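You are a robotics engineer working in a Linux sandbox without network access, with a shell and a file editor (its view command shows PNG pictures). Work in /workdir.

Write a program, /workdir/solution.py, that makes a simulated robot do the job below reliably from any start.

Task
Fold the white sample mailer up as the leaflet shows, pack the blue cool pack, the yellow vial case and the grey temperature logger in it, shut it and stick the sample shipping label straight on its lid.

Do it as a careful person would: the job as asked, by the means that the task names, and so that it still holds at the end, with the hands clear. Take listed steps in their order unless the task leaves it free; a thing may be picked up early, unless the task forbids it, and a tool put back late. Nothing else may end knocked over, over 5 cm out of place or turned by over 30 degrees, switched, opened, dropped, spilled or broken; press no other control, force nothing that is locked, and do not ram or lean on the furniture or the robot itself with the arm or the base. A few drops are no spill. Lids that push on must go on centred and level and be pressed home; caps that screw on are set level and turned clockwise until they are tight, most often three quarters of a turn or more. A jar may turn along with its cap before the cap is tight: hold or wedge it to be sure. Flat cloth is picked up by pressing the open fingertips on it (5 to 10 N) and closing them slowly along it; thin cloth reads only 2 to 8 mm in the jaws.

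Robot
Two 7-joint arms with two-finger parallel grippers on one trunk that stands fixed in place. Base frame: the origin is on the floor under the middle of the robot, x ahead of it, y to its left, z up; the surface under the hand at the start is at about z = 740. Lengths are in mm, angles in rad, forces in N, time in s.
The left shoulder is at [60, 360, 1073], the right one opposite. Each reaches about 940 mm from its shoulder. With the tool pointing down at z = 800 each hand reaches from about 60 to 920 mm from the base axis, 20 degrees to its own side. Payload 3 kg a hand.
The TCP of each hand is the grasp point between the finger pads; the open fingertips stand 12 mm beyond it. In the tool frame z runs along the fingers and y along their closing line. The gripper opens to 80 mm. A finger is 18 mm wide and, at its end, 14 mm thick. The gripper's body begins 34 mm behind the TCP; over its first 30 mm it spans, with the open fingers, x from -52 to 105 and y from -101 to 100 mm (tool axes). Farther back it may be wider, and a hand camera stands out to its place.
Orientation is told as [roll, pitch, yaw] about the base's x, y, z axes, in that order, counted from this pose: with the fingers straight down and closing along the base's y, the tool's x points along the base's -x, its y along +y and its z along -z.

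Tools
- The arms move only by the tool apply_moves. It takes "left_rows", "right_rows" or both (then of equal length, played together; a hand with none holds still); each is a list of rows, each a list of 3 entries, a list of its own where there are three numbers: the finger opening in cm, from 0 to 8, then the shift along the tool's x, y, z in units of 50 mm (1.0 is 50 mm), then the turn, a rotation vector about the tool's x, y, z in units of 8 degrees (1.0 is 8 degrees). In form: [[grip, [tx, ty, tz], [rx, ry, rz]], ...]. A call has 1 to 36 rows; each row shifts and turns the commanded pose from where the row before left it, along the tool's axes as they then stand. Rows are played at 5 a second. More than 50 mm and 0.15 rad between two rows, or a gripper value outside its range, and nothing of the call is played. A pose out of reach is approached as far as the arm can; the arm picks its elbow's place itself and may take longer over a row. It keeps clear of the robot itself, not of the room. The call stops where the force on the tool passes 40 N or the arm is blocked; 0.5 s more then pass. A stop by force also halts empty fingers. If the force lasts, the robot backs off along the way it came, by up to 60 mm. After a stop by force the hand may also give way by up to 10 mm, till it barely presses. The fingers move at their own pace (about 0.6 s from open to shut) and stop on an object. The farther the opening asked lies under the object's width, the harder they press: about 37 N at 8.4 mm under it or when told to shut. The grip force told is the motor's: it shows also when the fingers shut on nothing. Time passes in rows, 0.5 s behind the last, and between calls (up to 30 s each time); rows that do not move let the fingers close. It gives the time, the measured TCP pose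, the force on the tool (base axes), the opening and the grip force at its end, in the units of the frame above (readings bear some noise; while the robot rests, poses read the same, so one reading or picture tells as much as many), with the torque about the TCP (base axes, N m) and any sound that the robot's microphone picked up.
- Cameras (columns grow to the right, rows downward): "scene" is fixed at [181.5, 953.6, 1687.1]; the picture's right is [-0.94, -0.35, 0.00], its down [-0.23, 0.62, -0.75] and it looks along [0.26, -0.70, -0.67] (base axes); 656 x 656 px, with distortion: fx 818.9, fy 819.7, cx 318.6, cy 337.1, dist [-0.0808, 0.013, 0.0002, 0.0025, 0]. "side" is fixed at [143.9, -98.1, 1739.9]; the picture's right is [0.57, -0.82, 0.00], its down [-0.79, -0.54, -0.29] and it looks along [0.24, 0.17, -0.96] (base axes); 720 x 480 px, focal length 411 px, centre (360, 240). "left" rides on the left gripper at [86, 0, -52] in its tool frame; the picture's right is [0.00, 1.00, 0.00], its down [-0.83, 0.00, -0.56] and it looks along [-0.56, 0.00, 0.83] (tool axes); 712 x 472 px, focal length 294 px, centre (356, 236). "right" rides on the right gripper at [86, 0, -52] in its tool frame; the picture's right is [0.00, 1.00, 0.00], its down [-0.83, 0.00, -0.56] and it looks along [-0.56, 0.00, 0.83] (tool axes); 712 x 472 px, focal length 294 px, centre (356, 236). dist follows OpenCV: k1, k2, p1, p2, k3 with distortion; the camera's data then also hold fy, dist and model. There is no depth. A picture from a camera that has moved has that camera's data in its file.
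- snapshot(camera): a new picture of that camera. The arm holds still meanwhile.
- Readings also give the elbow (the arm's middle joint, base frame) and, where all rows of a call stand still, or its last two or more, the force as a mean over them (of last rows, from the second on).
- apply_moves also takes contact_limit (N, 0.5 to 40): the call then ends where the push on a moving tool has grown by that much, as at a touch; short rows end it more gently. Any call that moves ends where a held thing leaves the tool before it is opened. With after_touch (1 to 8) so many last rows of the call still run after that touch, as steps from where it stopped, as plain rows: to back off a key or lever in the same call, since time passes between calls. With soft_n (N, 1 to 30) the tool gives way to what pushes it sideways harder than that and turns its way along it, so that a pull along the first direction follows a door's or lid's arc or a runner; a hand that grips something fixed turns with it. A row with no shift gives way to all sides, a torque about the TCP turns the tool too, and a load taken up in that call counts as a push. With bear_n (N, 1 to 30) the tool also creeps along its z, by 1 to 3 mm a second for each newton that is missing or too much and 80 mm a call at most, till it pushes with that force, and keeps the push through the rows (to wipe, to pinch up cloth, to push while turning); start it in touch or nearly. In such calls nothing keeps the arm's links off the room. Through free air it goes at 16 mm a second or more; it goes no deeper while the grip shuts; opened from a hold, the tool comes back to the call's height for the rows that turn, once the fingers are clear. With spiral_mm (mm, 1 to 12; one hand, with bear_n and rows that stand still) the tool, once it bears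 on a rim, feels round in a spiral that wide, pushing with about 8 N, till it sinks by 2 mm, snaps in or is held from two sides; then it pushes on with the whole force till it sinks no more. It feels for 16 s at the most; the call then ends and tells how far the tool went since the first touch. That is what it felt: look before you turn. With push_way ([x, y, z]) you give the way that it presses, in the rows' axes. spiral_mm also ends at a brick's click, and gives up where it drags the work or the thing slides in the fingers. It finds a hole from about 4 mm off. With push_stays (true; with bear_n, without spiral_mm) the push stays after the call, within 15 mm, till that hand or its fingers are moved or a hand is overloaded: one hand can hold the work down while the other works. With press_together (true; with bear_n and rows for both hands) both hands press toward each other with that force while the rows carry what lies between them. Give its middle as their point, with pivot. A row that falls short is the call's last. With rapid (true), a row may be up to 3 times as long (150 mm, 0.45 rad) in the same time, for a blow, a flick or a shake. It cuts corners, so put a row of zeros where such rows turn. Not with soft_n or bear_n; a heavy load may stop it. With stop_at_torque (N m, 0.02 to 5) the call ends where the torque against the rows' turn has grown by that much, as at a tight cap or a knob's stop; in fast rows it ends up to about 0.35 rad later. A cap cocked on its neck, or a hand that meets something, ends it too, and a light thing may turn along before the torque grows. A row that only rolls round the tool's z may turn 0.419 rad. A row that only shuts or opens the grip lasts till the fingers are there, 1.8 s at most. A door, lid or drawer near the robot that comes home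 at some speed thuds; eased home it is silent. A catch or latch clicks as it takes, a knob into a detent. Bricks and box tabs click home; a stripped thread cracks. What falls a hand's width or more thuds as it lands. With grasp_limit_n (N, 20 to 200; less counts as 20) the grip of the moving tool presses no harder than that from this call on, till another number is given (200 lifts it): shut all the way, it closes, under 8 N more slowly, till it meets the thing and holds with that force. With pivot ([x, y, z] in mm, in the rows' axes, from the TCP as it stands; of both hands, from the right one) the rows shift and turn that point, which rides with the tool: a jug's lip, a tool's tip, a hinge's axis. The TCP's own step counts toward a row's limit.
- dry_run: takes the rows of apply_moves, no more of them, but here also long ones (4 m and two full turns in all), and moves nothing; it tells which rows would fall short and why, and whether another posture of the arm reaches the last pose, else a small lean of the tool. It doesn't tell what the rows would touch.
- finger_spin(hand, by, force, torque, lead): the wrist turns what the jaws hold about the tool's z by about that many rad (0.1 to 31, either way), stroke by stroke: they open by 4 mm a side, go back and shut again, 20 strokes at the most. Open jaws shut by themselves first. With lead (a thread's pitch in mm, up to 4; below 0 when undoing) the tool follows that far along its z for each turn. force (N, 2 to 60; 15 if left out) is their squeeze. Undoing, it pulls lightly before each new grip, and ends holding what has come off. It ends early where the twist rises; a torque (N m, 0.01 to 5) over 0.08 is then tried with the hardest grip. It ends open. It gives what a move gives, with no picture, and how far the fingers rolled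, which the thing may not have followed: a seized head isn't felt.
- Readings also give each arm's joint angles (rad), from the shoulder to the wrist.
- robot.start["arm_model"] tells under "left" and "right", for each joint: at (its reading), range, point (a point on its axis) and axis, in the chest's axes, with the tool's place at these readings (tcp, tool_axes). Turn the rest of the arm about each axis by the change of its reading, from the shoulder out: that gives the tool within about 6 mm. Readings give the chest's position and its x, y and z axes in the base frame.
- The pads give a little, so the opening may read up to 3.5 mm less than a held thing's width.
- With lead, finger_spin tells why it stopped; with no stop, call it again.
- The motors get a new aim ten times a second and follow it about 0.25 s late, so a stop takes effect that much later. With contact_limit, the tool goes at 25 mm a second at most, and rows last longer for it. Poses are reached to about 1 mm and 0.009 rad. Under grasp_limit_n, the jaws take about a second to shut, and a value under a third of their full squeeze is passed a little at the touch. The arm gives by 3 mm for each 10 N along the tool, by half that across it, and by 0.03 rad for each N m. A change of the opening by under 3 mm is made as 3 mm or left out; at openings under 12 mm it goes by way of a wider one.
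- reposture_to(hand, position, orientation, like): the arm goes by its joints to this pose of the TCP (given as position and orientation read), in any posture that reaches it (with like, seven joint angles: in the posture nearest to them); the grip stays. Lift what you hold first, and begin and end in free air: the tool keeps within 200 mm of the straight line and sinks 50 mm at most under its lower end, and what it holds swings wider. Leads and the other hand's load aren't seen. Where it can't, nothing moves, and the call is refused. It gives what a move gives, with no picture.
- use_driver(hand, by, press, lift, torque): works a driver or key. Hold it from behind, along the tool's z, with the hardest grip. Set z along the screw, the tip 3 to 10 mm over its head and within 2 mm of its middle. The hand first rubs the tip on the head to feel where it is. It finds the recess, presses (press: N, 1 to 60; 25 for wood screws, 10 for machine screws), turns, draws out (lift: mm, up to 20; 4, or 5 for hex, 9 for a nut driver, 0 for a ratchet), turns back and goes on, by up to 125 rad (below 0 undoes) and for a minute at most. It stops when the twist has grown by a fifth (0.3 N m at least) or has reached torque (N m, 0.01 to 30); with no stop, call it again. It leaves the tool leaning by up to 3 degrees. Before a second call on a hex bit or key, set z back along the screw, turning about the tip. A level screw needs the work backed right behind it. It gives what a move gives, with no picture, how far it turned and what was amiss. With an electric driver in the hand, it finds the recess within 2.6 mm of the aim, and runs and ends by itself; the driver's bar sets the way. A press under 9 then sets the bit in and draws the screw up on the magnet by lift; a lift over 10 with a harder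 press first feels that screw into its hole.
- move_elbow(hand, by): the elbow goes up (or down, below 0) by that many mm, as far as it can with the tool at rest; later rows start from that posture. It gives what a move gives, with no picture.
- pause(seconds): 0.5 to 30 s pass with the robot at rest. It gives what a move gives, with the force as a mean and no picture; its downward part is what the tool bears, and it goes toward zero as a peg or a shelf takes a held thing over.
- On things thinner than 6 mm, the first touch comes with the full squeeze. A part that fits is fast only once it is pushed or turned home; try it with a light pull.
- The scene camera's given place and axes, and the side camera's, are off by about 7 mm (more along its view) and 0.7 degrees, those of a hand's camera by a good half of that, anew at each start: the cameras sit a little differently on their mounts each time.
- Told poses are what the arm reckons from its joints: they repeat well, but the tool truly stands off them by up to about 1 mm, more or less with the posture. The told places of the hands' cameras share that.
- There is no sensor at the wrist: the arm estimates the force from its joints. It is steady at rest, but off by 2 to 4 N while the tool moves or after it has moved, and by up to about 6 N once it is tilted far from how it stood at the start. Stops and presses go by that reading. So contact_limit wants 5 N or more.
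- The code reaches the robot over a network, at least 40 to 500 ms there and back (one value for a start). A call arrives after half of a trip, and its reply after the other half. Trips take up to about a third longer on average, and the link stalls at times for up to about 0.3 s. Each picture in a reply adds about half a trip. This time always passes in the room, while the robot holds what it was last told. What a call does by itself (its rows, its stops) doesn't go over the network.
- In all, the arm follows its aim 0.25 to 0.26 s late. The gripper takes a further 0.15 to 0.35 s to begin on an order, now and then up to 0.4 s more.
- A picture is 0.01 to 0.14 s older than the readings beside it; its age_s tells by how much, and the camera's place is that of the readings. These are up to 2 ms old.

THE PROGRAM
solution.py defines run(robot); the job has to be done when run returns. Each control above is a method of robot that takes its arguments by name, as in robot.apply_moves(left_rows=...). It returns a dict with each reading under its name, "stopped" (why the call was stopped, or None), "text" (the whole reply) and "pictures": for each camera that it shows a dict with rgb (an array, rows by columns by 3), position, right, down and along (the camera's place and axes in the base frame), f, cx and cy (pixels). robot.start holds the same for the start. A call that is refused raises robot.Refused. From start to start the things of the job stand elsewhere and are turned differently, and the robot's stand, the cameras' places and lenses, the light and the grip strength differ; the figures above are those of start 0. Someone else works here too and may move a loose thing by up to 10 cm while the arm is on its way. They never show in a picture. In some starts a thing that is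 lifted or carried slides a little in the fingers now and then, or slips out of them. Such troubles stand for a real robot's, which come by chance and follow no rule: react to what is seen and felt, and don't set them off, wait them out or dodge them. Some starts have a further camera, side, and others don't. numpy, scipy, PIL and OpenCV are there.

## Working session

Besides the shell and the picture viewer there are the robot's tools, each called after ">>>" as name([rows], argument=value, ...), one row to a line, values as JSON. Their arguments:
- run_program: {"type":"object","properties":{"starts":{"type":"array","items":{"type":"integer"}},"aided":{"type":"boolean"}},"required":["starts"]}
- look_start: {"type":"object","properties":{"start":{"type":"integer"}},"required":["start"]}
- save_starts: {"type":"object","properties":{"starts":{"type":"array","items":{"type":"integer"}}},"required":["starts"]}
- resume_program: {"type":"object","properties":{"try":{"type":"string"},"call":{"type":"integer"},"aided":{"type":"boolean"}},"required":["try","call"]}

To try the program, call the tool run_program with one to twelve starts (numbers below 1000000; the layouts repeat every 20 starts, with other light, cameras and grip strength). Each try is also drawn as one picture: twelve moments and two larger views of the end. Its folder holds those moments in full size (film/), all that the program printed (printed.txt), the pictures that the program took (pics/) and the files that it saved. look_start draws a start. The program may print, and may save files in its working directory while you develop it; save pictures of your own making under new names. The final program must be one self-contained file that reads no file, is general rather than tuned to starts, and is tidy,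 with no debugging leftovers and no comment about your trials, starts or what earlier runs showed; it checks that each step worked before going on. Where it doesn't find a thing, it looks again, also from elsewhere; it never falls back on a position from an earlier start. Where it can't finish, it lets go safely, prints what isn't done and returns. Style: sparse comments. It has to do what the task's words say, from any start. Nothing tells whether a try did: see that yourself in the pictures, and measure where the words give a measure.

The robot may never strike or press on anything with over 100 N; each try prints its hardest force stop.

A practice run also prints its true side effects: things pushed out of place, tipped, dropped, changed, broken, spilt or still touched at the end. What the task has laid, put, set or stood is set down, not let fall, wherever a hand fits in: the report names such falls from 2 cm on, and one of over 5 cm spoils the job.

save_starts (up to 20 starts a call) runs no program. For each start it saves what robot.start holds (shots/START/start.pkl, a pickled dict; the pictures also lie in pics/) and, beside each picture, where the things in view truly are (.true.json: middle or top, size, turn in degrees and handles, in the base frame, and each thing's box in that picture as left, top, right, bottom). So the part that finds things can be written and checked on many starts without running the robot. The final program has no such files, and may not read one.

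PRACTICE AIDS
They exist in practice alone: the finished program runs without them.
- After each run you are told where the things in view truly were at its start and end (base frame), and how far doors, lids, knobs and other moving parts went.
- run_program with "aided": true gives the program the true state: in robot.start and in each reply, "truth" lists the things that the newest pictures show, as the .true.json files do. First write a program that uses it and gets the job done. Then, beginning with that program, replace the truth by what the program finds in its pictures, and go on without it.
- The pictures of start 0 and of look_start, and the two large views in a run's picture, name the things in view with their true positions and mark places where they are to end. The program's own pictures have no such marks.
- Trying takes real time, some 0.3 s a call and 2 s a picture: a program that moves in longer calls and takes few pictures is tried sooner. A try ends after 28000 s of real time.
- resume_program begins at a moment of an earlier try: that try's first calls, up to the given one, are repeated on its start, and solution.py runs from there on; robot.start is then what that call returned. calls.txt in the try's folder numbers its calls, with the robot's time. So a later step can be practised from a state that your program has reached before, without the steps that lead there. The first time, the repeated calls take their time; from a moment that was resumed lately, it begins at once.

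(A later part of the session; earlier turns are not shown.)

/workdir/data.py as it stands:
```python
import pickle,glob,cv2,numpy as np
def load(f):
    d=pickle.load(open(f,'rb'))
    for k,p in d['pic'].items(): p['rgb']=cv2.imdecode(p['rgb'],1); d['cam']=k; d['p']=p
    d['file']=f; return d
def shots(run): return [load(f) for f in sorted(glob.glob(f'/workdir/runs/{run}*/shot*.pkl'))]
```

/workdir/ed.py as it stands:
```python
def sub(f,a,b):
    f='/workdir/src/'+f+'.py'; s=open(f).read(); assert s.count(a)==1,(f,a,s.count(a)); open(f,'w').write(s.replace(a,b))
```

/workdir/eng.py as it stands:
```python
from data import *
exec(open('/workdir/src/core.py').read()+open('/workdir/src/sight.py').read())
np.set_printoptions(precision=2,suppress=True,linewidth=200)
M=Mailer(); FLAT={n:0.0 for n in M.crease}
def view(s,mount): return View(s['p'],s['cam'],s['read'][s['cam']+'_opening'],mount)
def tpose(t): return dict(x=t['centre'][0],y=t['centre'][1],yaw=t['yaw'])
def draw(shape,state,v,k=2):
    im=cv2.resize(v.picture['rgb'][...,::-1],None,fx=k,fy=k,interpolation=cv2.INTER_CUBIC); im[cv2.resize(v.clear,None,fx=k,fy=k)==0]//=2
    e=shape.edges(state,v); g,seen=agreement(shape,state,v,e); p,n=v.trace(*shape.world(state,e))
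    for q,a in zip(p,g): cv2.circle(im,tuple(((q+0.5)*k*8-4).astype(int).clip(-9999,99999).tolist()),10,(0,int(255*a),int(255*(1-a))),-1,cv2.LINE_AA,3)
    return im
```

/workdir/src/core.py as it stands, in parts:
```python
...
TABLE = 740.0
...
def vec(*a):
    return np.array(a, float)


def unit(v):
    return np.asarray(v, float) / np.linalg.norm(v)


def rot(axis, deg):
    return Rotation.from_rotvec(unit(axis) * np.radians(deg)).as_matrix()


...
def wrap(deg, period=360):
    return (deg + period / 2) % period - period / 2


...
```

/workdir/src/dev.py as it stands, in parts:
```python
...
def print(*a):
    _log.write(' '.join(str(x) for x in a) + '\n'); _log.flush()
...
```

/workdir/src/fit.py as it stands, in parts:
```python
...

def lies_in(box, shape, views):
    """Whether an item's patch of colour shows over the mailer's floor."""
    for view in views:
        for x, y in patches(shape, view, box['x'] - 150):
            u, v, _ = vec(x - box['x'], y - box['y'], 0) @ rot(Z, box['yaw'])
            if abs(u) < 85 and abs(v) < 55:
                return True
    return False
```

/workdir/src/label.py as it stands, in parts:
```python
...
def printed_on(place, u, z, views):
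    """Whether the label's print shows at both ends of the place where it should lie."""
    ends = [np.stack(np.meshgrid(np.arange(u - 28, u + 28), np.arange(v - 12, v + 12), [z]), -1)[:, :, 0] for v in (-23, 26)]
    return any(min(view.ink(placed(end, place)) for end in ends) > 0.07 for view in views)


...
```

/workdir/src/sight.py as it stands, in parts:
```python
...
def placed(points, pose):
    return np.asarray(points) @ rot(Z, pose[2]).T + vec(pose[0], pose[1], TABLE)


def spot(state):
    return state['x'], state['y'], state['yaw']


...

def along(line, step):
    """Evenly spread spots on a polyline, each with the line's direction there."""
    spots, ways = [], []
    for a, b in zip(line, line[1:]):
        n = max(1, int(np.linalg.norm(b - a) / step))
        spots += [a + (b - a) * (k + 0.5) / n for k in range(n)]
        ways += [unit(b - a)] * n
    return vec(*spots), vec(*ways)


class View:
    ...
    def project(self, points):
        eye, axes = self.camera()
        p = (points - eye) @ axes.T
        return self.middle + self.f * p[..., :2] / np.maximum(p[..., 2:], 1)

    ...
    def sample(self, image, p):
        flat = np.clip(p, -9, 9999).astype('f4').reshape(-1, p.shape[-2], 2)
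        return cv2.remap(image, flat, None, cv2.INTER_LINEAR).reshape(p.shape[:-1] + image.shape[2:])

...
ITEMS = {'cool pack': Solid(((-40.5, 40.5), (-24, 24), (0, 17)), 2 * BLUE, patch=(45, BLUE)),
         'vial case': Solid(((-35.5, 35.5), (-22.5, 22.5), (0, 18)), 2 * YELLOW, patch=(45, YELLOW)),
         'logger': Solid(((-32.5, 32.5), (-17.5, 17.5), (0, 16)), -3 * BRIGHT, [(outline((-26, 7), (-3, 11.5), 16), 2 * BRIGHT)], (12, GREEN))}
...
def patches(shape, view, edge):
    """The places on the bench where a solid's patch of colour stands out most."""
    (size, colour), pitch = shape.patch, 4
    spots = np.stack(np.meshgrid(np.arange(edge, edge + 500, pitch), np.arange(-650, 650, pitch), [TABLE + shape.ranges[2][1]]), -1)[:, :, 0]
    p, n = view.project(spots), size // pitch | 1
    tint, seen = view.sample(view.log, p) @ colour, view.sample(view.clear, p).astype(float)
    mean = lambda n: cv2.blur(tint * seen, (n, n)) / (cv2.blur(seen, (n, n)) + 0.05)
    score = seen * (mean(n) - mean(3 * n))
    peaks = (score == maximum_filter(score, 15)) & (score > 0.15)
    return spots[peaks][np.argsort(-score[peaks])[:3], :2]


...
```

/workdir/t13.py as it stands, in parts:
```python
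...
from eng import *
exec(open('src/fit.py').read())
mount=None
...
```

View /workdir/v/a.png

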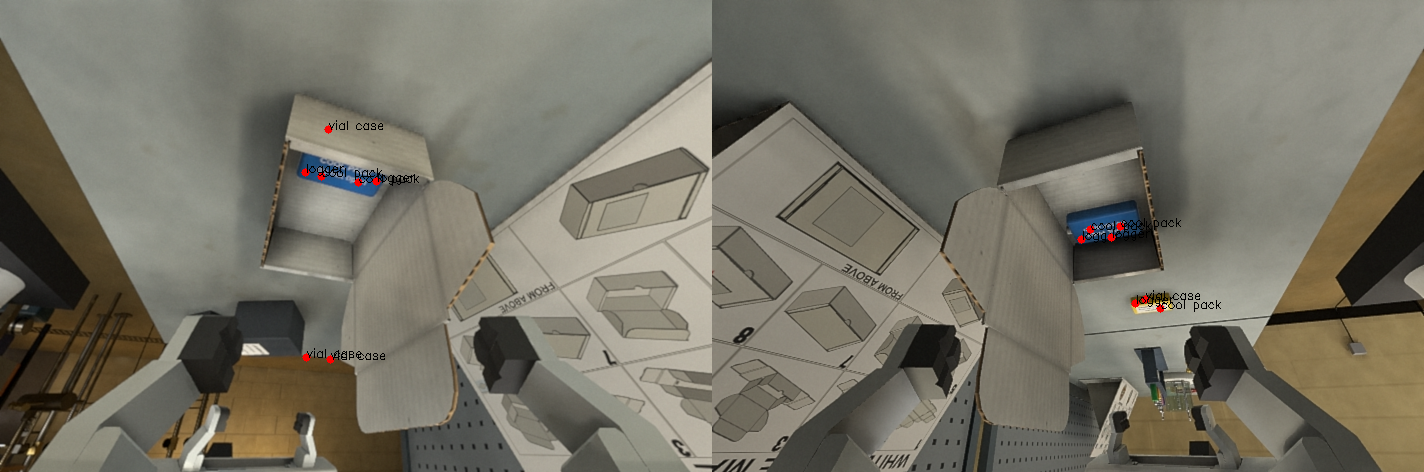

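```bash
cd /workdir; cat > t14.py <<'E'
import sys,pickle,glob,re
from eng import *
IN = {'cool pack': 'blue cool pack', 'vial case': 'yellow vial case', 'logger': 'grey temperature logger'}
out=[]
for d in sorted(glob.glob('runs/0[5-9]*')):
    fs=sorted(glob.glob(d+'/shot*.pkl'))
    for f in fs:
        r=pickle.load(open(f,'rb'))
        if 'both_sides' in r.get('stack',[]) and len(r.get('locked',()))==2 and 'packing' in r['step']:
            T=r['truth']; m=T['white sample mailer']
            rel={}
            for n,t in IN.items():
                if t in T:
                    p=(vec(*T[t]['centre'])-vec(*m['centre']))@rot(Z,m['yaw']); rel[n]=(p.round(),round(wrap(T[t]['yaw']-m['yaw'])),T[t]['tilt'],t in r['fresh'])
            out.append((f,r['step'],rel))
pickle.dump([o[0] for o in out],open('packshots.pkl','wb'))
print(len(out))
for f,s,rel in out[1::2]: print(f[5:],s[12:],*[f'{n[0]}{v[0]} y{v[1]} t{v[2]:.0f}' for n,v in rel.items() if abs(v[0][0])<120 and abs(v[0][1])<80])
E
python3 t14.py
```

```text
86
061_start1/shot0247.pkl cool pack c[-37.   3.  10.] y91 t0
061_start1/shot0265.pkl vial case c[-37.   3.  10.] y91 t0 v[48. -1. 11.] y92 t0
061_start1/shot0283.pkl logger c[-38.   3.  10.] y91 t0 v[48. -0. 11.] y91 t0 l[ 8. -1. 19.] y91 t33
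061_start11/shot0251.pkl cool pack
061_start11/shot0272.pkl cool pack c[-38.   3.  10.] y89 t0
061_start11/shot0290.pkl vial case c[-38.   3.  10.] y89 t0 v[46. -0. 11.] y-91 t0
061_start11/shot0308.pkl logger c[-38.   3.  10.] y89 t0 v[48. -0. 11.] y-90 t0 l[ 4. -1. 18.] y89 t32
061_start4/shot0288.pkl cool pack c[-38.   2.  10.] y90 t0
061_start4/shot0306.pkl vial case c[-38.   2.  10.] y90 t0 v[46. -0. 11.] y91 t0
061_start4/shot0324.pkl logger c[-39.   2.  10.] y90 t0 v[46. -0. 11.] y91 t0 l[ 5. -3. 10.] y91 t0
068_start22/shot0331.pkl cool pack c[-44.   3.  10.] y88 t0
068_start22/shot0347.pkl vial case c[-44.   3.  10.] y88 t0
068_start22/shot0372.pkl vial case c[-44.   3.  10.] y88 t0
068_start22/shot0395.pkl vial case c[-44.   3.  10.] y88 t0 v[46. -0. 11.] y91 t0
068_start22/shot0413.pkl logger c[-44.   3.  10.] y88 t0 v[46. -0. 11.] y91 t0 l[ 4. -1. 10.] y-89 t0
068_start28/shot0350.pkl cool pack c[-45.  -2.  10.] y-91 t0
068_start28/shot0373.pkl vial case c[-45.  -2.  10.] y-91 t0 v[47.  0. 11.] y92 t0
068_start28/shot0397.pkl logger c[-45.  -2.  10.] y-91 t0 v[47.  0. 11.] y92 t0 l[ 2. -1. 10.] y-90 t0
076_start40/shot0384.pkl cool pack c[-43.  -2.  10.] y-91 t0
076_start40/shot0404.pkl vial case c[-43.  -2.  10.] y-91 t0 v[45.  1. 11.] y91 t0
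076_start40/shot0423.pkl logger c[-43.  -2.  10.] y-91 t0 v[45.  1. 11.] y91 t0 l[ 1. -2. 10.] y-89 t0
076_start47/shot0379.pkl cool pack
076_start47/shot0403.pkl cool pack
076_start47/shot0427.pkl cool pack
076_start47/shot0451.pkl cool pack
076_start52/shot0318.pkl cool pack c[-44.   4.  10.] y89 t0
076_start52/shot0338.pkl vial case c[-44.   4.  10.] y89 t0 v[47. -0. 11.] y92 t0
076_start52/shot0357.pkl logger c[-44.   4.  10.] y89 t0 v[47. -0. 11.] y92 t0 l[ 2. -2. 10.] y90 t0
081_start65/shot0333.pkl cool pack c[-43.   2.  10.] y89 t0
081_start65/shot0350.pkl vial case c[-43.   2.  10.] y89 t0
081_start67/shot0354.pkl cool pack c[-46.  -3.  10.] y-92 t0
081_start67/shot0375.pkl vial case c[-46.  -3.  10.] y-92 t0 v[47.  1. 11.] y90 t0
081_start67/shot0394.pkl logger c[-46.  -3.  10.] y-92 t0 v[47.  1. 11.] y90 t0 l[ 2.  0. 10.] y-90 t0
081_start72/shot0396.pkl cool pack c[-44.  -3.  10.] y-91 t0
081_start72/shot0421.pkl vial case c[-44.  -3.  10.] y-91 t0 v[46. -2. 11.] y91 t0
081_start72/shot0449.pkl logger c[-44.  -3.  10.] y-91 t0 v[46. -2. 11.] y91 t0 l[ 2. -1. 10.] y90 t0
081_start74/shot0311.pkl cool pack c[-45.   3.  10.] y88 t0
081_start74/shot0332.pkl vial case c[-45.   3.  10.] y88 t0 v[45. -0. 11.] y91 t0
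081_start74/shot0351.pkl logger c[-45.   3.  10.] y88 t0 v[45. -0. 11.] y91 t0 l[ 2.  1. 10.] y90 t0
082_start65/shot0369.pkl vial case c[-44.   2.  10.] y89 t0
082_start65/shot0392.pkl vial case c[-44.   2.  10.] y89 t0
082_start65/shot0408.pkl logger c[-43.   2.  10.] y89 t0
082_start65/shot0427.pkl logger c[-43.   2.  10.] y89 t0 l[ 2. -3. 10.] y91 t0
```

```bash
cd /workdir; cat > t15.py <<'E'
from eng import *
fs=['061_start1/shot0283','068_start28/shot0397','076_start52/shot0357','081_start67/shot0394','081_start72/shot0449','081_start74/shot0351','081_start74/shot0332','082_start65/shot0427']
rows=[]
for f in fs:
    n=int(f[-4:]); t=[]
    for k in (n-1,n):
        s=load(f'runs/{f[:-4]}{k:04d}.pkl'); v=view(s,s['mount']); m=s['truth']['white sample mailer']
        c=v.project(vec(*m['centre'])+20*Z).astype(int); im=v.picture['rgb'][...,::-1]
        t.append(cv2.resize(im[max(0,c[1]-90):c[1]+90,c[0]-80:c[0]+80],(320,360),interpolation=cv2.INTER_CUBIC))
    rows.append(np.vstack(t))
cv2.imwrite('v/a.png',np.vstack([np.hstack(rows[:4]),np.hstack(rows[4:])]))
E
python3 t15.py
```

```text
(no output)
```

View /workdir/v/a.png

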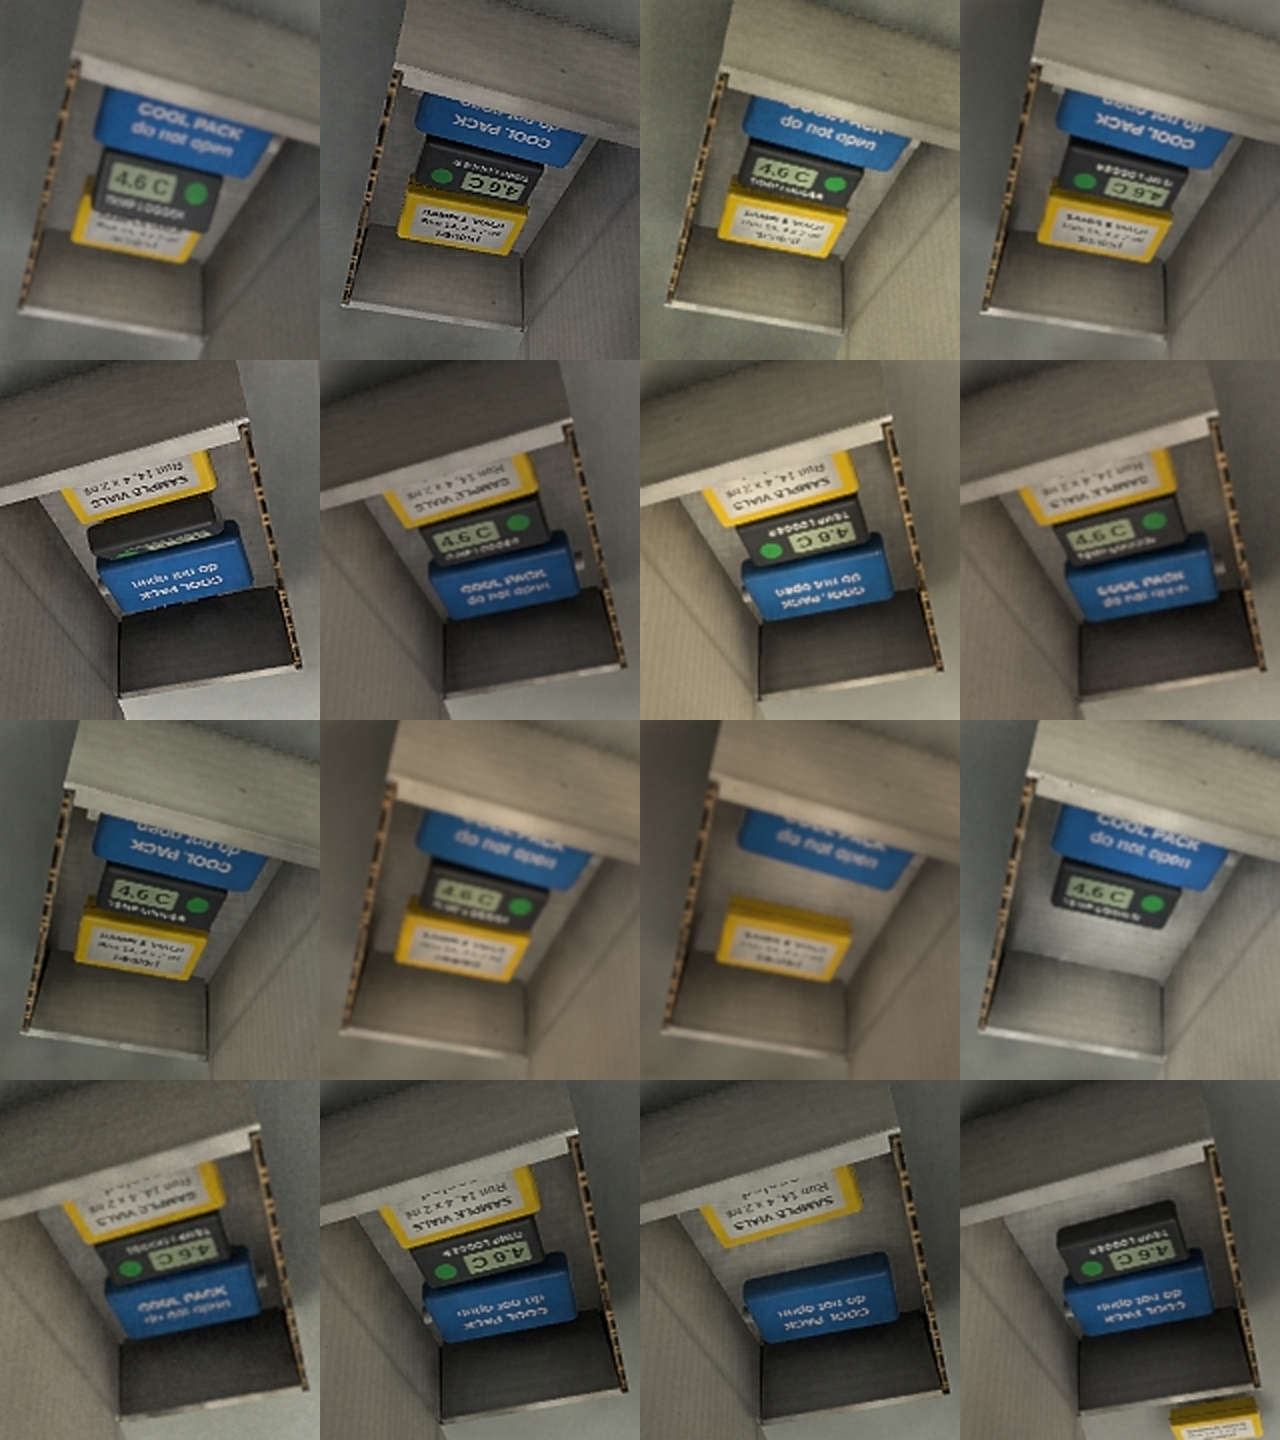

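```bash
cd /workdir; cat > t16.py <<'E'
from eng import *
import pickle
IN = {'cool pack': 'blue cool pack', 'vial case': 'yellow vial case', 'logger': 'grey temperature logger'}
fs=pickle.load(open('packshots.pkl','rb'))
def area(box,shape,view):
    floor=np.stack(np.meshgrid(np.arange(-82,83,2),np.arange(-50,51,2),[20]),-1)[:,:,0]
    p=view.project(placed(floor,spot(box)))
    tint=view.sample(view.log,p)-np.median(view.log,(0,1))
    tint-=tint.mean(-1,keepdims=True)
    a=tint@unit(shape.patch[1])
    return [4*int(((a>th)&(a>0.93*np.linalg.norm(tint,axis=-1))).sum()) for th in (0.3,0.45,0.6)]
R={}
for a,b in zip(fs[::2],fs[1::2]):
    S=[load(a),load(b)]; T=S[1]['truth']; m=T['white sample mailer']; box=tpose(m)
    for n,t in IN.items():
        if t not in T: continue
        p=(vec(*T[t]['centre'])-vec(*m['centre']))@rot(Z,m['yaw']); inn=abs(p[0])<85 and abs(p[1])<55
        R.setdefault((n,bool(inn)),[]).append(np.max([area(box,ITEMS[n],view(s,s['mount'])) for s in S],0))
for k,v in sorted(R.items()): print(k,len(v),np.min(v,0),np.median(v,0),np.max(v,0))
E
python3 t16.py
```

```text
('cool pack', False) 5 [0 0 0] [0. 0. 0.] [0 0 0]
('cool pack', True) 38 [3524 2716 2112] [5076. 4358. 3540.] [5484 4744 4056]
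('logger', False) 32 [0 0 0] [0. 0. 0.] [0 0 0]
('logger', True) 11 [104  56   0] [124.  68.  12.] [164  84  24]
('vial case', False) 23 [0 0 0] [0. 0. 0.] [0 0 0]
('vial case', True) 20 [1040  680  552] [2526. 2006. 1620.] [2964 2572 2160]
```

```bash
cd /workdir; python3 - <<'E'
from ed import sub
s=open('src/fit.py').read()
i=s.index('def lies_in')
s=s[:i]+'''def lies_in(box, shape, views):
    """Whether an item's own hue shows over the mailer's floor."""
    floor = placed(grid(np.arange(-82, 83, 2), np.arange(-50, 51, 2), 20), spot(box))
    for view in views:
        tint = view.sample(view.log, view.project(floor)) - np.median(view.log, (0, 1))
        tint -= tint.mean(-1, keepdims=True)
        if (tint @ unit(shape.patch[1]) > np.maximum(0.3, 0.93 * np.linalg.norm(tint, axis=-1))).sum() > 8:
            return True
    return False
'''
open('src/fit.py','w').write(s)
sub('sight','''def along(line, step):''','''def grid(us, vs, z):
    return np.stack(np.meshgrid(us, vs, [z]), -1)[:, :, 0]


def along(line, step):''')
sub('sight','''np.stack(np.meshgrid(np.arange(edge, edge + 500, pitch), np.arange(-650, 650, pitch), [TABLE + shape.ranges[2][1]]), -1)[:, :, 0]''','''grid(np.arange(edge, edge + 500, pitch), np.arange(-650, 650, pitch), TABLE + shape.ranges[2][1])''')
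sub('label','''np.stack(np.meshgrid(np.arange(u - 28, u + 28), np.arange(v - 12, v + 12), [z]), -1)[:, :, 0]''','''grid(np.arange(u - 28, u + 28), np.arange(v - 12, v + 12), z)''')
E
grep -n "STEP 16" -A60 runs/082_start65/log.txt | cut -c1-220; grep -h "fly.*label\|refused.*label" runs/08[01]*/log.txt | cut -c1-200
```

```text
152:STEP 16 laying the label on the lid call 515
153-[516 t=1031 peel_label:1446] l[-280.7  -19.7  221.6] e[-0.7  0.3 -0.7] F[ 1 -1  1] g80 | box [-2.2  1.9  2. ] y1.0 t0 LAB[467.  -50.4  75. ] y22 t0 z[74. 76.] bw=91 fw=89 l=91 rbe=90 rfe=90 riw=91 rlw=89 row=90 rwt=8
154-[517 t=1034 peel_label:1448] r[ -0.6 -21.6 202.6] e[-0.6 -1.6  0.3] F[-1  1  0] g80 | box [-416.   223.3    2. ] y-21.0 t0 LAB[-0.6 -1.  75. ] y-0 t0 z[74. 76.] fw=89 lbe=90 lfe=90 liw=85 llw=100 low=90 lwt=95 l=91 t
155-  ink 0.38
156-  ink 0.27
157-[519 t=1037 fly:303] r[  0.6 -22.  278.9] e[ 1.  -0.1 -1.1] F[-1  2  0] g80 | box [-416.1  222.6    2. ] y-21.0 t0 LAB[-0.5 -1.2 75. ] y0 t0 z[74. 76.] fw=89 lbe=90 lfe=90 liw=85 llw=100 low=90 lwt=95 l=91 tf=88
158-  fly 520 r -0.9 0.2 0.7 2.6 2.4 0.4 1.7 -> -2.2 0.7 2.1 2.6 2.5 -0.3 1.5 peel_label lay_label
159-[522 t=1044 fly:308] r[  0.6 -58.1 109.9] e[ 0.6  0.5 -0.9] F[ 0  2 -1] g32 | box [-416.1  222.6    2. ] y-21.0 t0 LAB[-0.5 -1.2 75. ] y0 t0 z[74. 76.] fw=89 lbe=90 lfe=90 liw=85 llw=100 low=90 lwt=95 l=91 tf=88
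160-[523 t=1045 peel_label:1456] r[ -0.5 -31.9  84.7] e[-0.5 -0.3 -0.1] F[ 0  1 -1] g32 | box [-416.1  222.6    2. ] y-21.0 t0 LAB[-0.5 -1.2 75. ] y0 t0 z[74. 76.] fw=89 lbe=90 lfe=90 liw=85 llw=100 low=90 lwt=95 l=91 tf
161-[524 t=1047 peel_label:1457] r[ -0.5 -32.8  85.7] e[-0.5 -0.3 -0.1] F[ 0  2 -1] g15 | box [-416.1  222.6    2. ] y-21.0 t0 LAB[-0.1 -0.3 80. ] y0 t0 z[75. 84.] fw=89 lbe=90 lfe=90 liw=85 llw=100 low=90 lwt=95 l=91 tf
162-[525 t=1048 peel_label:1458] r[ -0.1 -35.3  95. ] e[-0.1  1.3  2.2] F[-1  4  5] g0 | box [-416.1  222.6    2. ] y-21.0 t0 LAB[-0.3  1.9 85. ] y0 t0 z[75. 94.] fw=89 lbe=90 lfe=90 liw=85 llw=100 low=90 lwt=95 l=91 tf=
163-[526 t=1051 peel_label:1459] r[  0.1 -63.5 168.9] e[0.1 0.  0.1] F[ 0  1 -2] g0 | box [-416.1  222.6    2. ] y-21.0 t0 LAB[ -0.1 -36.1 138. ] y0 t50 z[108. 169.] fw=89 lbe=90 lfe=90 liw=85 llw=100 low=90 lwt=95 l=91 
164-[527 t=1052 fly:303] r[ 490.6 -107.8  280.2] e[-0.2  0.2  0.2] F[ 0  2 -2] g0 | box [-2.2  1.9  2. ] y1.0 t0 LAB[480.4 -82.6 249. ] y22 t50 z[219. 280.] fw=89 lbe=90 lfe=90 liw=85 llw=100 low=90 lwt=95 l=91 tf=88
165-  refused 527 reposture_to it found no way there; nothing moved inspect_label lay_label
166-  refused 528 reposture_to it found no way there; nothing moved inspect_label lay_label
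167-  fly 530 r -1.4 0.7 1.6 2.5 1.4 -0.1 1.4 -> -1.8 1.1 2.0 2.7 1.9 -0.5 0.8 inspect_label lay_label
168-  refused 530 reposture_to it found no way there; nothing moved inspect_label lay_label
169-  refused 531 reposture_to it found no way there; nothing moved inspect_label lay_label
170-  refused 532 reposture_to it found no way there; nothing moved inspect_label lay_label
171-  refused 533 reposture_to it found no way there; nothing moved inspect_label lay_label
172-  refused 534 reposture_to it found no way there; nothing moved inspect_label lay_label
173-  refused 535 reposture_to it found no way there; nothing moved inspect_label lay_label
174-  refused 536 reposture_to it found no way there; nothing moved inspect_label lay_label
175-  ! 538 right hand OOR: row 8 (row 8: joint 3, 5 at its end (1 is at the shoulder); short by 8.0 mm and 0.052 rad)
176-[538 t=1058 fly:308] Jr3:-0.02 r[306.4 -64.8 280.1] e[146.4 -32.3 138.6] F[ 0  1 -1] g0 | box [-2.2  1.9  2. ] y1.0 t0 LAB[295.2 -35.4 254. ] y48 t55 z[211. 296.] lbe=90 lfe=90 liw=85 llw=100 low=90 lwt=95 l=91 rfe=9
177-laying the label on the lid: out of reach, approached as far as the arm can: row 8 (row 8: joint 3, 5 at its end (1 is at the shoulder); short by 8.0 mm and 0.052 rad)
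178-[539 t=1058 back_out:262] l[-280.7  -19.8  221.6] e[-0.7  0.2 -0.7] F[ 0  0 -1] g80 | box [-2.2  1.9  2. ] y1.0 t0 LAB[295.2 -35.4 254. ] y48 t55 z[211. 297.] lbe=90 lfe=90 liw=85 llw=100 low=90 lwt=95 l=91 rfe=90 rw
179-[540 t=1059 retreat:802] l[-280.7  -19.8  221.6] e[-0.7  0.2 -0.7] F[ 0  0 -1] g80 | box [-2.2  1.9  2. ] y1.0 t0 LAB[295.2 -35.4 254. ] y48 t55 z[211. 297.] lbe=90 lfe=90 liw=85 llw=100 low=90 lwt=95 l=91 rfe=90 rwt
180-  ! 541 right hand OOR: row 1 (row 1: joint 3, 5 at its end (1 is at the shoulder); short by 8.0 mm and 0.035 rad)
181-[541 t=1060 back_out:262] Jr3:0.00 r[304.6 -63.1 280. ] e[7.2 0.4 0.2] F[ 0  1 -2] g0 | box [-2.2  1.9  2. ] y1.0 t0 LAB[294.2 -34.3 253. ] y48 t55 z[211. 296.] lbe=90 lfe=90 liw=85 llw=100 low=90 lwt=95 l=91 rfe=90 
182-[542 t=1061 retreat:802] Jr3:0.00 r[305. -63. 280.] e[0.4 0.1 0. ] F[ 0  1 -2] g0 | box [-2.2  1.9  2. ] y1.0 t0 LAB[294.2 -34.3 253. ] y48 t55 z[211. 296.] lbe=90 lfe=90 liw=85 llw=100 low=90 lwt=95 l=91 rfe=90 rwt=
183-[543 t=1064 both_sides:756] l[-138.7  -21.5  210.7] e[ 0.2 -0.1 -0.9] F[ 0 -2  0] g80 | box [-2.2  1.9  2. ] y1.0 t0 LAB[294.2 -34.3 253. ] y48 t55 z[211. 296.] bw=91 fw=89 lbe=90 lfe=90 liw=85 llw=100 low=90 lwt=95 
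184-[544 t=1065 fly:303] Jr3:0.00 r[305.  -63.2 280.1] e[ 0.4 -0.1  0.1] F[-1  1 -2] g0 | box [-2.2  1.9  2. ] y1.0 t0 LAB[294.2 -34.3 253. ] y48 t55 z[211. 296.] bw=91 fw=89 lbe=90 lfe=90 liw=85 llw=100 low=90 lwt=95 l=
185-  refused 544 reposture_to it found no way there; nothing moved both_sides look
186-  refused 545 reposture_to it found no way there; nothing moved both_sides look
187-  fly 547 r -1.7 0.2 2.1 2.5 2.3 0.1 0.6 -> -1.8 0.3 2.3 2.5 2.4 -0.0 0.4 both_sides look
188-  refused 547 reposture_to it found no way there; nothing moved both_sides look
189-  ! 549 right hand OOR: row 16 (row 16: joint 5, 6 at its end (1 is at the shoulder); short by 4.0 mm and 0.087 rad)
190-[549 t=1071 fly:308] Jr6:0.00 r[181.5 -32.1 281.3] e[ 42.5 -10.6  69.7] F[0 1 0] g80 | box [-2.2  1.9  2. ] y1.0 t0 LAB[199.8 -57.7 221. ] y34 t94 z[173. 269.] bw=91 fw=89 lbe=90 lfe=90 liw=85 llw=100 low=90 lwt=95 l
191-GIVEUP laying the label on the lid out of reach, approached as far as the arm can: row 16 (row 16: joint 5, 6 at its end (1 is at the shoulder); short by 4.0 mm and 0.087 rad)
192-[550 t=1072 back_out:262] l[-139.4  -21.7  211.2] e[-0.5 -0.3 -0.4] F[ 1 -1  0] g80 | box [-2.2  1.9  2. ] y1.0 t0 LAB[201.7 -62.7 222. ] y28 t105 z[176. 267.] bw=91 fw=89 lbe=90 lfe=90 liw=85 llw=100 low=90 lwt=95 l
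193-[551 t=1073 retreat:802] l[-139.4  -21.7  211.2] e[-0.5 -0.3 -0.4] F[1 0 0] g80 | box [-2.2  1.9  2. ] y1.0 t0 LAB[197.  -45.6 222. ] y7 t72 z[177. 268.] bw=91 fw=89 lbe=90 lfe=90 liw=85 llw=100 low=90 lwt=95 l=91 tf
194-  ! 552 right hand OOR: row 1 (row 1: joint 5, 6 at its end (1 is at the shoulder); short by 5.0 mm and 0.07 rad)
195-[552 t=1074 back_out:262] Jr5:-0.00 r[180.  -32.8 281.2] e[ 3.4 -2.   1.4] F[ 0  2 -1] g80 | box [-2.2  1.9  2. ] y1.0 t0 LAB[196.8 -58.6 221. ] y4 t94 z[173. 269.] bw=91 fw=89 lbe=90 lfe=90 liw=85 llw=100 low=90 lwt
196-[553 t=1074 retreat:802] Jr5:-0.00 r[180.3 -32.7 281.2] e[0.3 0.1 0. ] F[ 0  2 -1] g80 | box [-2.2  1.9  2. ] y1.0 t0 LAB[195.7 -62.6 221. ] y-4 t103 z[175. 268.] bw=91 fw=89 lbe=90 lfe=90 liw=85 llw=100 low=90 lwt=9
  fly 22 r 2.1 1.0 -1.4 2.8 2.5 0.6 -3.0 -> 2.6 0.9 -2.0 2.9 1.8 0.5 -2.7 peel_label act
  refused 29 reposture_to it found no way there; nothing moved inspect_label act
  refused 30 reposture_to it found no way there; nothing moved inspect_label act
  refused 31 reposture_to it found no way there; nothing moved inspect_label act
  refused 32 reposture_to it found no way there; nothing moved inspect_label act
  fly 34 r 1.9 0.8 -1.0 2.4 0.1 0.6 -0.9 -> 2.3 0.9 -1.7 2.3 0.3 1.1 -1.3 inspect_label act
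  fly 35 r 1.1 0.6 -0.0 1.9 -1.6 0.9 0.9 -> 1.0 -0.0 -0.1 2.4 -1.6 0.8 0.6 inspect_label act
  fly 25 r -1.6 1.0 1.1 2.4 -2.3 0.2 -0.5 -> -1.7 0.3 1.4 2.3 -2.2 -0.4 -0.1 peel_label act
  refused 32 reposture_to it found no way there; nothing moved inspect_label act
  refused 33 reposture_to it found no way there; nothing moved inspect_label act
  refused 34 reposture_to it found no way there; nothing moved inspect_label act
  fly 36 r 0.9 0.4 0.0 2.3 -2.0 0.8 1.1 -> 0.6 -0.2 -0.1 2.6 -1.9 0.5 0.7 inspect_label act
  refused 21 reposture_to it found no way there; nothing moved peel_label act
  fly 23 r 1.4 -0.4 -1.6 2.7 2.4 0.2 1.6 -> 1.0 -0.7 -1.0 2.6 2.4 -0.4 1.7 peel_label act
  refused 30 reposture_to it found no way there; nothing moved inspect_label act
  refused 31 reposture_to it found no way there; nothing moved inspect_label act
  refused 32 reposture_to it found no way there; nothing moved inspect_label act
  refused 33 reposture_to it found no way there; nothing moved inspect_label act
  refused 34 reposture_to it found no way there; nothing moved inspect_label act
  fly 36 r 0.9 -0.4 -0.7 2.5 1.3 -0.1 1.5 -> -0.1 -0.5 0.3 2.8 2.4 0.3 0.7 inspect_label act
  fly 37 r 0.9 -0.1 -0.5 2.3 0.3 0.2 1.3 -> 0.8 -0.4 -0.5 2.9 0.6 -0.1 0.8 inspect_label act
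  fly 38 r 0.9 0.5 0.0 2.1 -1.9 0.7 0.9 -> 0.7 -0.1 -0.1 2.4 -1.8 0.5 0.7 inspect_label act
  fly 487 r 0.3 0.2 -0.0 2.5 -1.8 0.5 0.9 -> 0.6 -0.3 -0.4 2.6 -1.3 0.6 0.3 peel_label lay_label
  fly 495 r 1.0 0.4 -0.0 2.3 -1.8 0.8 1.0 -> 0.8 -0.3 -0.1 2.7 -1.7 0.7 0.6 inspect_label lay_label
  fly 534 r 2.1 1.0 -1.4 2.8 2.5 0.6 -3.1 -> 2.6 0.9 -2.0 2.9 1.8 0.5 -2.7 peel_label lay_label
  refused 541 reposture_to it found no way there; nothing moved inspect_label lay_label
  refused 542 reposture_to it found no way there; nothing moved inspect_label lay_label
  fly 544 r 1.1 0.6 0.0 1.9 -1.5 0.9 0.8 -> 1.0 -0.0 0.0 2.4 -1.5 0.8 0.6 inspect_label lay_label
  fly 444 r -1.6 1.0 1.1 2.4 -2.3 0.2 -0.5 -> -1.7 0.3 1.4 2.3 -2.2 -0.4 -0.1 peel_label lay_label
  refused 451 reposture_to it found no way there; nothing moved inspect_label lay_label
  refused 452 reposture_to it found no way there; nothing moved inspect_label lay_label
  refused 453 reposture_to it found no way there; nothing moved inspect_label lay_label
  refused 454 reposture_to it found no way there; nothing moved inspect_label lay_label
  refused 455 reposture_to it found no way there; nothing moved inspect_label lay_label
  fly 457 r -1.1 0.3 1.1 2.3 -2.2 -0.1 0.2 -> -0.9 -0.1 0.7 2.5 -1.8 -0.5 -0.1 inspect_label lay_label
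  fly 458 r -0.5 0.3 0.7 2.3 -2.1 0.2 0.5 -> -0.6 -0.2 0.7 2.4 -2.3 -0.3 0.8 inspect_label lay_label
  fly 459 r 0.9 0.4 0.0 2.3 -1.9 0.8 1.1 -> 0.6 -0.2 -0.1 2.6 -1.9 0.5 0.7 inspect_label lay_label
```

```bash
cd /workdir; cat k4.py; cat fake.py; cat src/plan.py
```

```text
import sys,time,pickle
from lay import truth
exec(open('solution.py').read().split('# ---- development only')[0])
np.set_printoptions(precision=1,suppress=True,linewidth=200)
edges=[300,450,350,450,400,300,400,250,400,400,300,350,250,350,300,400,400,300,400,350]
tp=lambda t: dict(x=t['centre'][0],y=t['centre'][1],yaw=t['yaw'])
class R0: start=pickle.load(open('shots/3/start.pkl','rb'))
def show(c,tag,h,*path):
    Q=c.postures(h,min(path,key=lambda p:p[0][2])); L.append(tag+' '+' '.join(f'{a:.1f}' for a in Q[0]))
for s in eval(sys.argv[1]):
    T=truth(s); c=Cell(R0); c.edge=edges[s]; c.feeder=tp(T['sample shipping label']); c.leaflet=dict(x=c.edge+(476 if s==16 else 444),y=0,yaw=-90); choose_places(c)
    L=[]
    def pinch(h,u=58,lean=27,rest=77):
        g=vec(SIDE[h]*u,-HINGE_V,48),sided(h,0,lean,0),0; a=turned(g,vec(0,-HINGE_V,CARD),X,90-rest); show(c,f'{h[0]}',h,moved(a,0,-10,90),a)
    c.frame(*c.start); pinch('right',66)
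    c.frame(*c.home); pinch('left'); pinch('right')
    show(c,'lay','right',label_pose(160,-22,135),label_pose(20,-25,100))
    c.frame(*spot(c.feeder)); P=lambda v,z: at((0,v,z),tool(0,44,-90),0); show(c,'peel','right',P(-50,102),P(-23,76))
    print(s,*L,sep=' | ')
import sys,time
import fitarm as FA
from lay import truth
exec(open('solution.py').read().split('# ---- development only')[0])
np.set_printoptions(precision=0,suppress=True,linewidth=200)
XA=np.load('arm.npy'); AM=FA.M
class Fake:
    def __init__(s):
        s.q={h:np.array(AM[h]['at']) for h in HANDS};s.p={h:FA.fk(h,s.q[h])[:2] for h in HANDS};s.g={h:80 for h in HANDS};s.start=s.state();s.said={}
    def state(s):
        d=dict(stopped=None,text='',clock=0,heard='click')
        for h in HANDS:
            d[h+'_position']=s.p[h][0];d[h+'_orientation']=Rotation.from_matrix(s.p[h][1]@DOWN.T).as_euler('xyz');d[h+'_opening']=max(3,s.g[h])
        return d
    def frames(s,h):
        P,Q,J=FA.fk(h,s.q[h]);w=J[4][1]+FA.C;a5,a6,a7=J[4][0],J[5][0],J[6][0]
        return [(P,Q),(w,np.array([np.cross(a6,a7),a6,a7]).T),(w,np.array([np.cross(a6,a5),a6,a5]).T)]
    def apply_moves(s,**kw):
        rows={h:kw[h+'_rows'] for h in HANDS if h+'_rows' in kw};G=999;Jm=(9,0,0);W=999;E=0;n=len(next(iter(rows.values())))
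        for k in range(n):
            for h,r in rows.items():
                g,t,w=r[k];p,R=s.p[h];s.p[h]=p+R@np.array(t)*50,R@Rotation.from_rotvec(np.array(w)*np.radians(8)).as_matrix();s.g[h]=g*10
                assert np.linalg.norm(t)<=1.001 and np.linalg.norm(w)*np.radians(8)<=0.1501,('row too long',t,w)
                if k%3 and k<n-1: continue
                q=s.q[h].copy();q[2]+=0.3*(AM[h]['at'][2]-q[2]);q=s.q[h]=FA.ik(h,*s.p[h],q);rg=np.array(AM[h]['range']);m=np.minimum(q-rg[:,0],rg[:,1]-q)
                Jm=min(Jm,(round(m.min(),2),h,int(m.argmin())+1));F=s.frames(h);W=min(W,F[1][0][0],F[0][0][0]-210*F[0][1][0,2]);E=max(E,np.linalg.norm(F[0][0]-s.p[h][0]))
            if not(k%3 and k<n-1): G=min(G,FA.gap(XA,FA.pack([(s.frames('left'),s.frames('right'))]))[0])
        f=sys._getframe(1)
        while f.f_code.co_name in('go','attempt','bear','ease','travel','bring','hold_down'): f=f.f_back
        if G<LIM or Jm[0]<0.05 or W<150 or E>2: print(f'  {f.f_code.co_name}:{f.f_lineno}',f'gap {G:.0f}'*int(G<LIM),f'{Jm[1][0]} j{Jm[2]} {Jm[0]}'*int(Jm[0]<0.05),f'wrist x {W:.0f}'*int(W<150),f'err {E:.0f}'*int(E>2),end=';')
        return s.state()
    def pause(s,**k): return s.state()
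    def dry_run(s,**kw):
        (k,rows),=kw.items();h=k[:-5];p,R=s.p[h];q=s.q[h].copy();rg=np.array(AM[h]['range']);assert len(rows)<=36
        for g,t,w in rows:
            p,R=p+R@np.array(t)*50,R@Rotation.from_rotvec(np.array(w)*np.radians(8)).as_matrix();q[2]+=0.3*(AM[h]['at'][2]-q[2]);q=FA.ik(h,p,R,q)
            if np.minimum(q-rg[:,0],rg[:,1]-q).min()<0 or np.linalg.norm(FA.fk(h,q)[0]-p)>2: print(' (dry no)',end=''); return dict(text='short by')
        return dict(text='')
LIM=15
edges=[300,450,350,450,400,300,400,250,400,400,300,350,250,350,300,400,400,300,400,350]
IN={'cool pack':'blue cool pack','vial case':'yellow vial case','logger':'grey temperature logger'}
tp=lambda t: dict(x=t['centre'][0],y=t['centre'][1],yaw=t['yaw'])
NOM={'front':80,'back':75,'lid':5,'tuck':50,'ear':80,'wall':30,'top':90,'inner':90,'wing':95}
class Cl(Cell):
    def snap(s,h): pass
    def measure(s,v,creases):
        b=dict(s.box)
        for n in creases: b[n]=NOM[n.split()[-1]]
        if creases==('front','back'): b['back']=35
        if creases==('lid',): b['lid']=90
        if creases==('front',) and s.box['back']: b.update(zip(('x','y','yaw'),s.home))
        return b
locate=lambda sh,st,*a:(1,st)
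_take=take
def take(c,n,g):
    try: _take(c,n,g)
    except Trouble: pass
def bring(c,g,path,v): c.go({g.hand:path},v)
for s in eval(sys.argv[1]):
    T=truth(s); c=Cl(Fake()); c.edge=edges[s]; c.box.update(tp(T['white sample mailer'])); c.feeder=tp(T['sample shipping label']); c.leaflet=dict(x=c.edge+(476 if s==16 else 450),y=0,yaw=-90)
    c.places={n:tp(T[t]) for n,t in IN.items()}; choose_places(c); print('\n--',s,c.home,end=''); c.overview()
    try:
        for st in list(job())[eval(sys.argv[2])]: achieve(c,st)
    except GiveUp as e: print('GIVEUP',e)


class Block(NamedTuple):
    middle: np.ndarray
    axes: np.ndarray
    half: np.ndarray


def block(place, *ranges, lean=0):
    low, high = vec(*ranges).T
    return Block(placed(rot(X, lean) @ (low + high) / 2, place), rot(Z, place[2]) @ rot(X, lean), (high - low) / 2)


def cloud(*boxes):
    return np.vstack([np.stack(np.meshgrid(*[span(a, b, 13) for a, b in ranges]), -1).reshape(-1, 3) for ranges in boxes])


def room(points, blocks):
    """The least distance from the points to the blocks, below zero if they overlap."""
    gaps = [np.abs((points - b.middle) @ b.axes) - b.half for b in blocks]
    return min((np.linalg.norm(np.maximum(d, 0), axis=1) + np.minimum(d.max(1), 0)).min() for d in gaps)


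PALM = cloud(((-30, 30), (-101, 101), (-112, -34)), ((-52, -30), (-16, 16), (-79, -45)),
             ((30, 106), (-12, 12), (-80, -50)), ((-60, 60), (-60, 60), (-250, -112)))
BLANK = [((-217, 217), (-58, 58), (0, 3)), ((-143, 143), (-114, 217), (0, 3)), ((-78, 78), (217, 276), (0, 3))]
STANDING = ((-135, 135), (-60, 100), (0, 225))
OPEN_BOX = [((-98, 98), (-60, 62), (0, 62)), ((-135, 135), (50, 100), (55, 225))]


def hand_room(pose, place, blocks):
    p, R, grip = pose
    fingers = cloud(*[((-9, 9), (s * grip / 2, s * (grip / 2 + 15)), (-34, TIP)) for s in (-1, 1)])
    return room(placed(p + np.vstack([PALM, fingers]) @ R.T, place), blocks)


def fixtures(cell):
    feeder = spot(cell.feeder)
    return [block(feeder, (-60, 60), (-17, 102), (0, 76)), block(feeder, (-36, 36), (-41, 0), (70, 80)),
            block(spot(cell.leaflet), (-215, 215), (-3, 40), (0, 300), lean=-26.6)]


def loose(cell, but=None):
    return [block(spot(place), *ITEMS[name].ranges) for name, place in cell.places.items() if name != but]


def choose_places(cell):
    """Where the blank is to hang over the edge and where the box is to stand, with room for the hands beside the feeder."""
    feeder = placed(cloud(FEEDER.ranges, ((-35, 35), (-40, 0), (75, 75))), spot(cell.feeder))

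    def beside(x, y, *sweeps):
        return next(p for p in ((x, b, -90) for b in count(y, 5)) if room(feeder, [block(p, *s, (0, 90)) for s in sweeps]) > 12)

    def unease(place):
        x, y, _ = place
        return max(0, 560 - np.hypot(x - 60, y - 360)) + 0.5 * max(0, np.hypot(x - 60, y + 360) - 670) + max(0, 490 - x) + 0.1 * abs(x - near)

    near = cell.edge + 93
    cell.start = beside(near, 40 if near < 370 else 0, ((0, 303), (-60, 45)), ((0, 235), (-120, 280)))
    homes = [beside(x, -20, ((0, 372), (-42, 26)), ((0, 302), (-120, 220))) for x in np.arange(near, 561, 5)]
    behind, leaflet = cloud(((-170, 170), (100, 216), (45, 45))), fixtures(cell)[-1:]
    cell.home = min((home for home in homes if room(placed(behind, home), leaflet) > 8), key=unease, default=cell.start)


def route(cell):
    """The stages that slide the blank to its start: the notch that the right hand takes, and the places passed."""
    (x, y, yaw), stages, blocks = spot(cell.box), [], fixtures(cell)
    while True:
        turn, options = wrap(cell.start[2] - yaw), []
        for su, sv in ((1, 1), (1, -1), (-1, 1), (-1, -1)):
            skew = wrap(yaw + np.degrees(np.arctan2(-58.5 * sv, -143 * su)) - 90)
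            part = np.clip(skew + turn, -70, 70) - skew
            if abs(skew) > 74:
                continue
            a, b = (max(cell.start[0], cell.edge + 22 + 154 * abs(sin(s))) for s in (skew, skew + part))
            places = [(x + (a - x) * t, y + (cell.start[1] - y) * t, yaw) for t in (0, 0.5)]
            places += [(a + (b - a) * t, cell.start[1], yaw + part * t) for t in span(0, 1, 8 / max(abs(part), 8))]
            cost, headings = 5 * abs(turn - part) + 0.2 * abs(skew), {}
            for hand, s in SIDE.items():
                def trouble(heading):
                    gap = min(hand_room(notch((s * su, s * sv), heading, 6, 0), place, blocks) for place in places[::2])
                    return 10 * max(0, 20 - gap) + max(30, abs(wrap(yaw + part / 2 + heading - 180 - 30 * s)))
                headings[hand] = min((0, 90, 180, 270), key=trouble)
                cost += trouble(headings[hand])
            options.append((cost, (su, sv), headings, places))
        stages.append(min(options, key=lambda option: option[0])[1:])
        x, y, yaw = stages[-1][-1][-1]
        if abs(wrap(cell.start[2] - yaw)) < 1 or len(stages) > 3:
            return stages


def notch(corner, heading, out, z):
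    """Shut fingers in the notch between an ear and a side wall, their lowest corner against the card."""
    su, sv = corner
    R = tool(heading, 12, np.degrees(np.arctan2(-sv, -su)))
    x, y, _ = np.sign(R.T @ vec(-su, -sv, 0))
    return at((su * (143 + out), sv * (58.5 + out), z), R, 0, 9 * x, 14 * y)


def slide_blank(cell):
    """Cages the flat blank between two opposite notches and slides it through one stage."""
    corner, headings, places = route(cell)[0]

    def cage(out, z):
        return {h: notch(s * vec(*corner), headings[h], out, z) for h, s in SIDE.items()}

    def shifted(pose, x, y, yaw):
        return turned(pose, 0 * Z, Z, yaw - cell.yaw, cell.local((x, y, TABLE)))

    cell.go({h: [cage(25, 200)[h], cage(6, 110)[h]] for h in HANDS})
    for hand in HANDS:
        cell.glance(hand)
    cell.go(cage(6, 6), 120)
    cell.go(cage(6, -2), 6)
    cell.go(cage(0, -0.6), 10)
    cell.box.update(zip(PLACE, places[-1]))
    if not cell.attempt({h: [shifted(pose, *place) for place in places[1:]] for h, pose in cage(0, -0.6).items()}, 40, 12):
        cell.frame(*places[-1])
        cell.attempt(cage(5, 0), 20)
    cell.trails = {h: [] for h in HANDS}
    cell.go({h: raised(cell.pose(h), 150) for h in HANDS})


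def work_area(cell):
    """What the blank and the fingers will sweep at the height of the items."""
    passed = [place for *_, places in route(cell) for place in places]
    return [block(cell.start, (-232, 232), (-120, 300), (0, 25)), block(cell.start, (0, 295), (-20, 20), (0, 25)),
            block(cell.home, (-240, 240), (-90, 120), (0, 25)),
            *[block(place, *ranges) for place in passed for ranges in BLANK + [((-185, 185), (-100, 100), (0, 25))]]]
```

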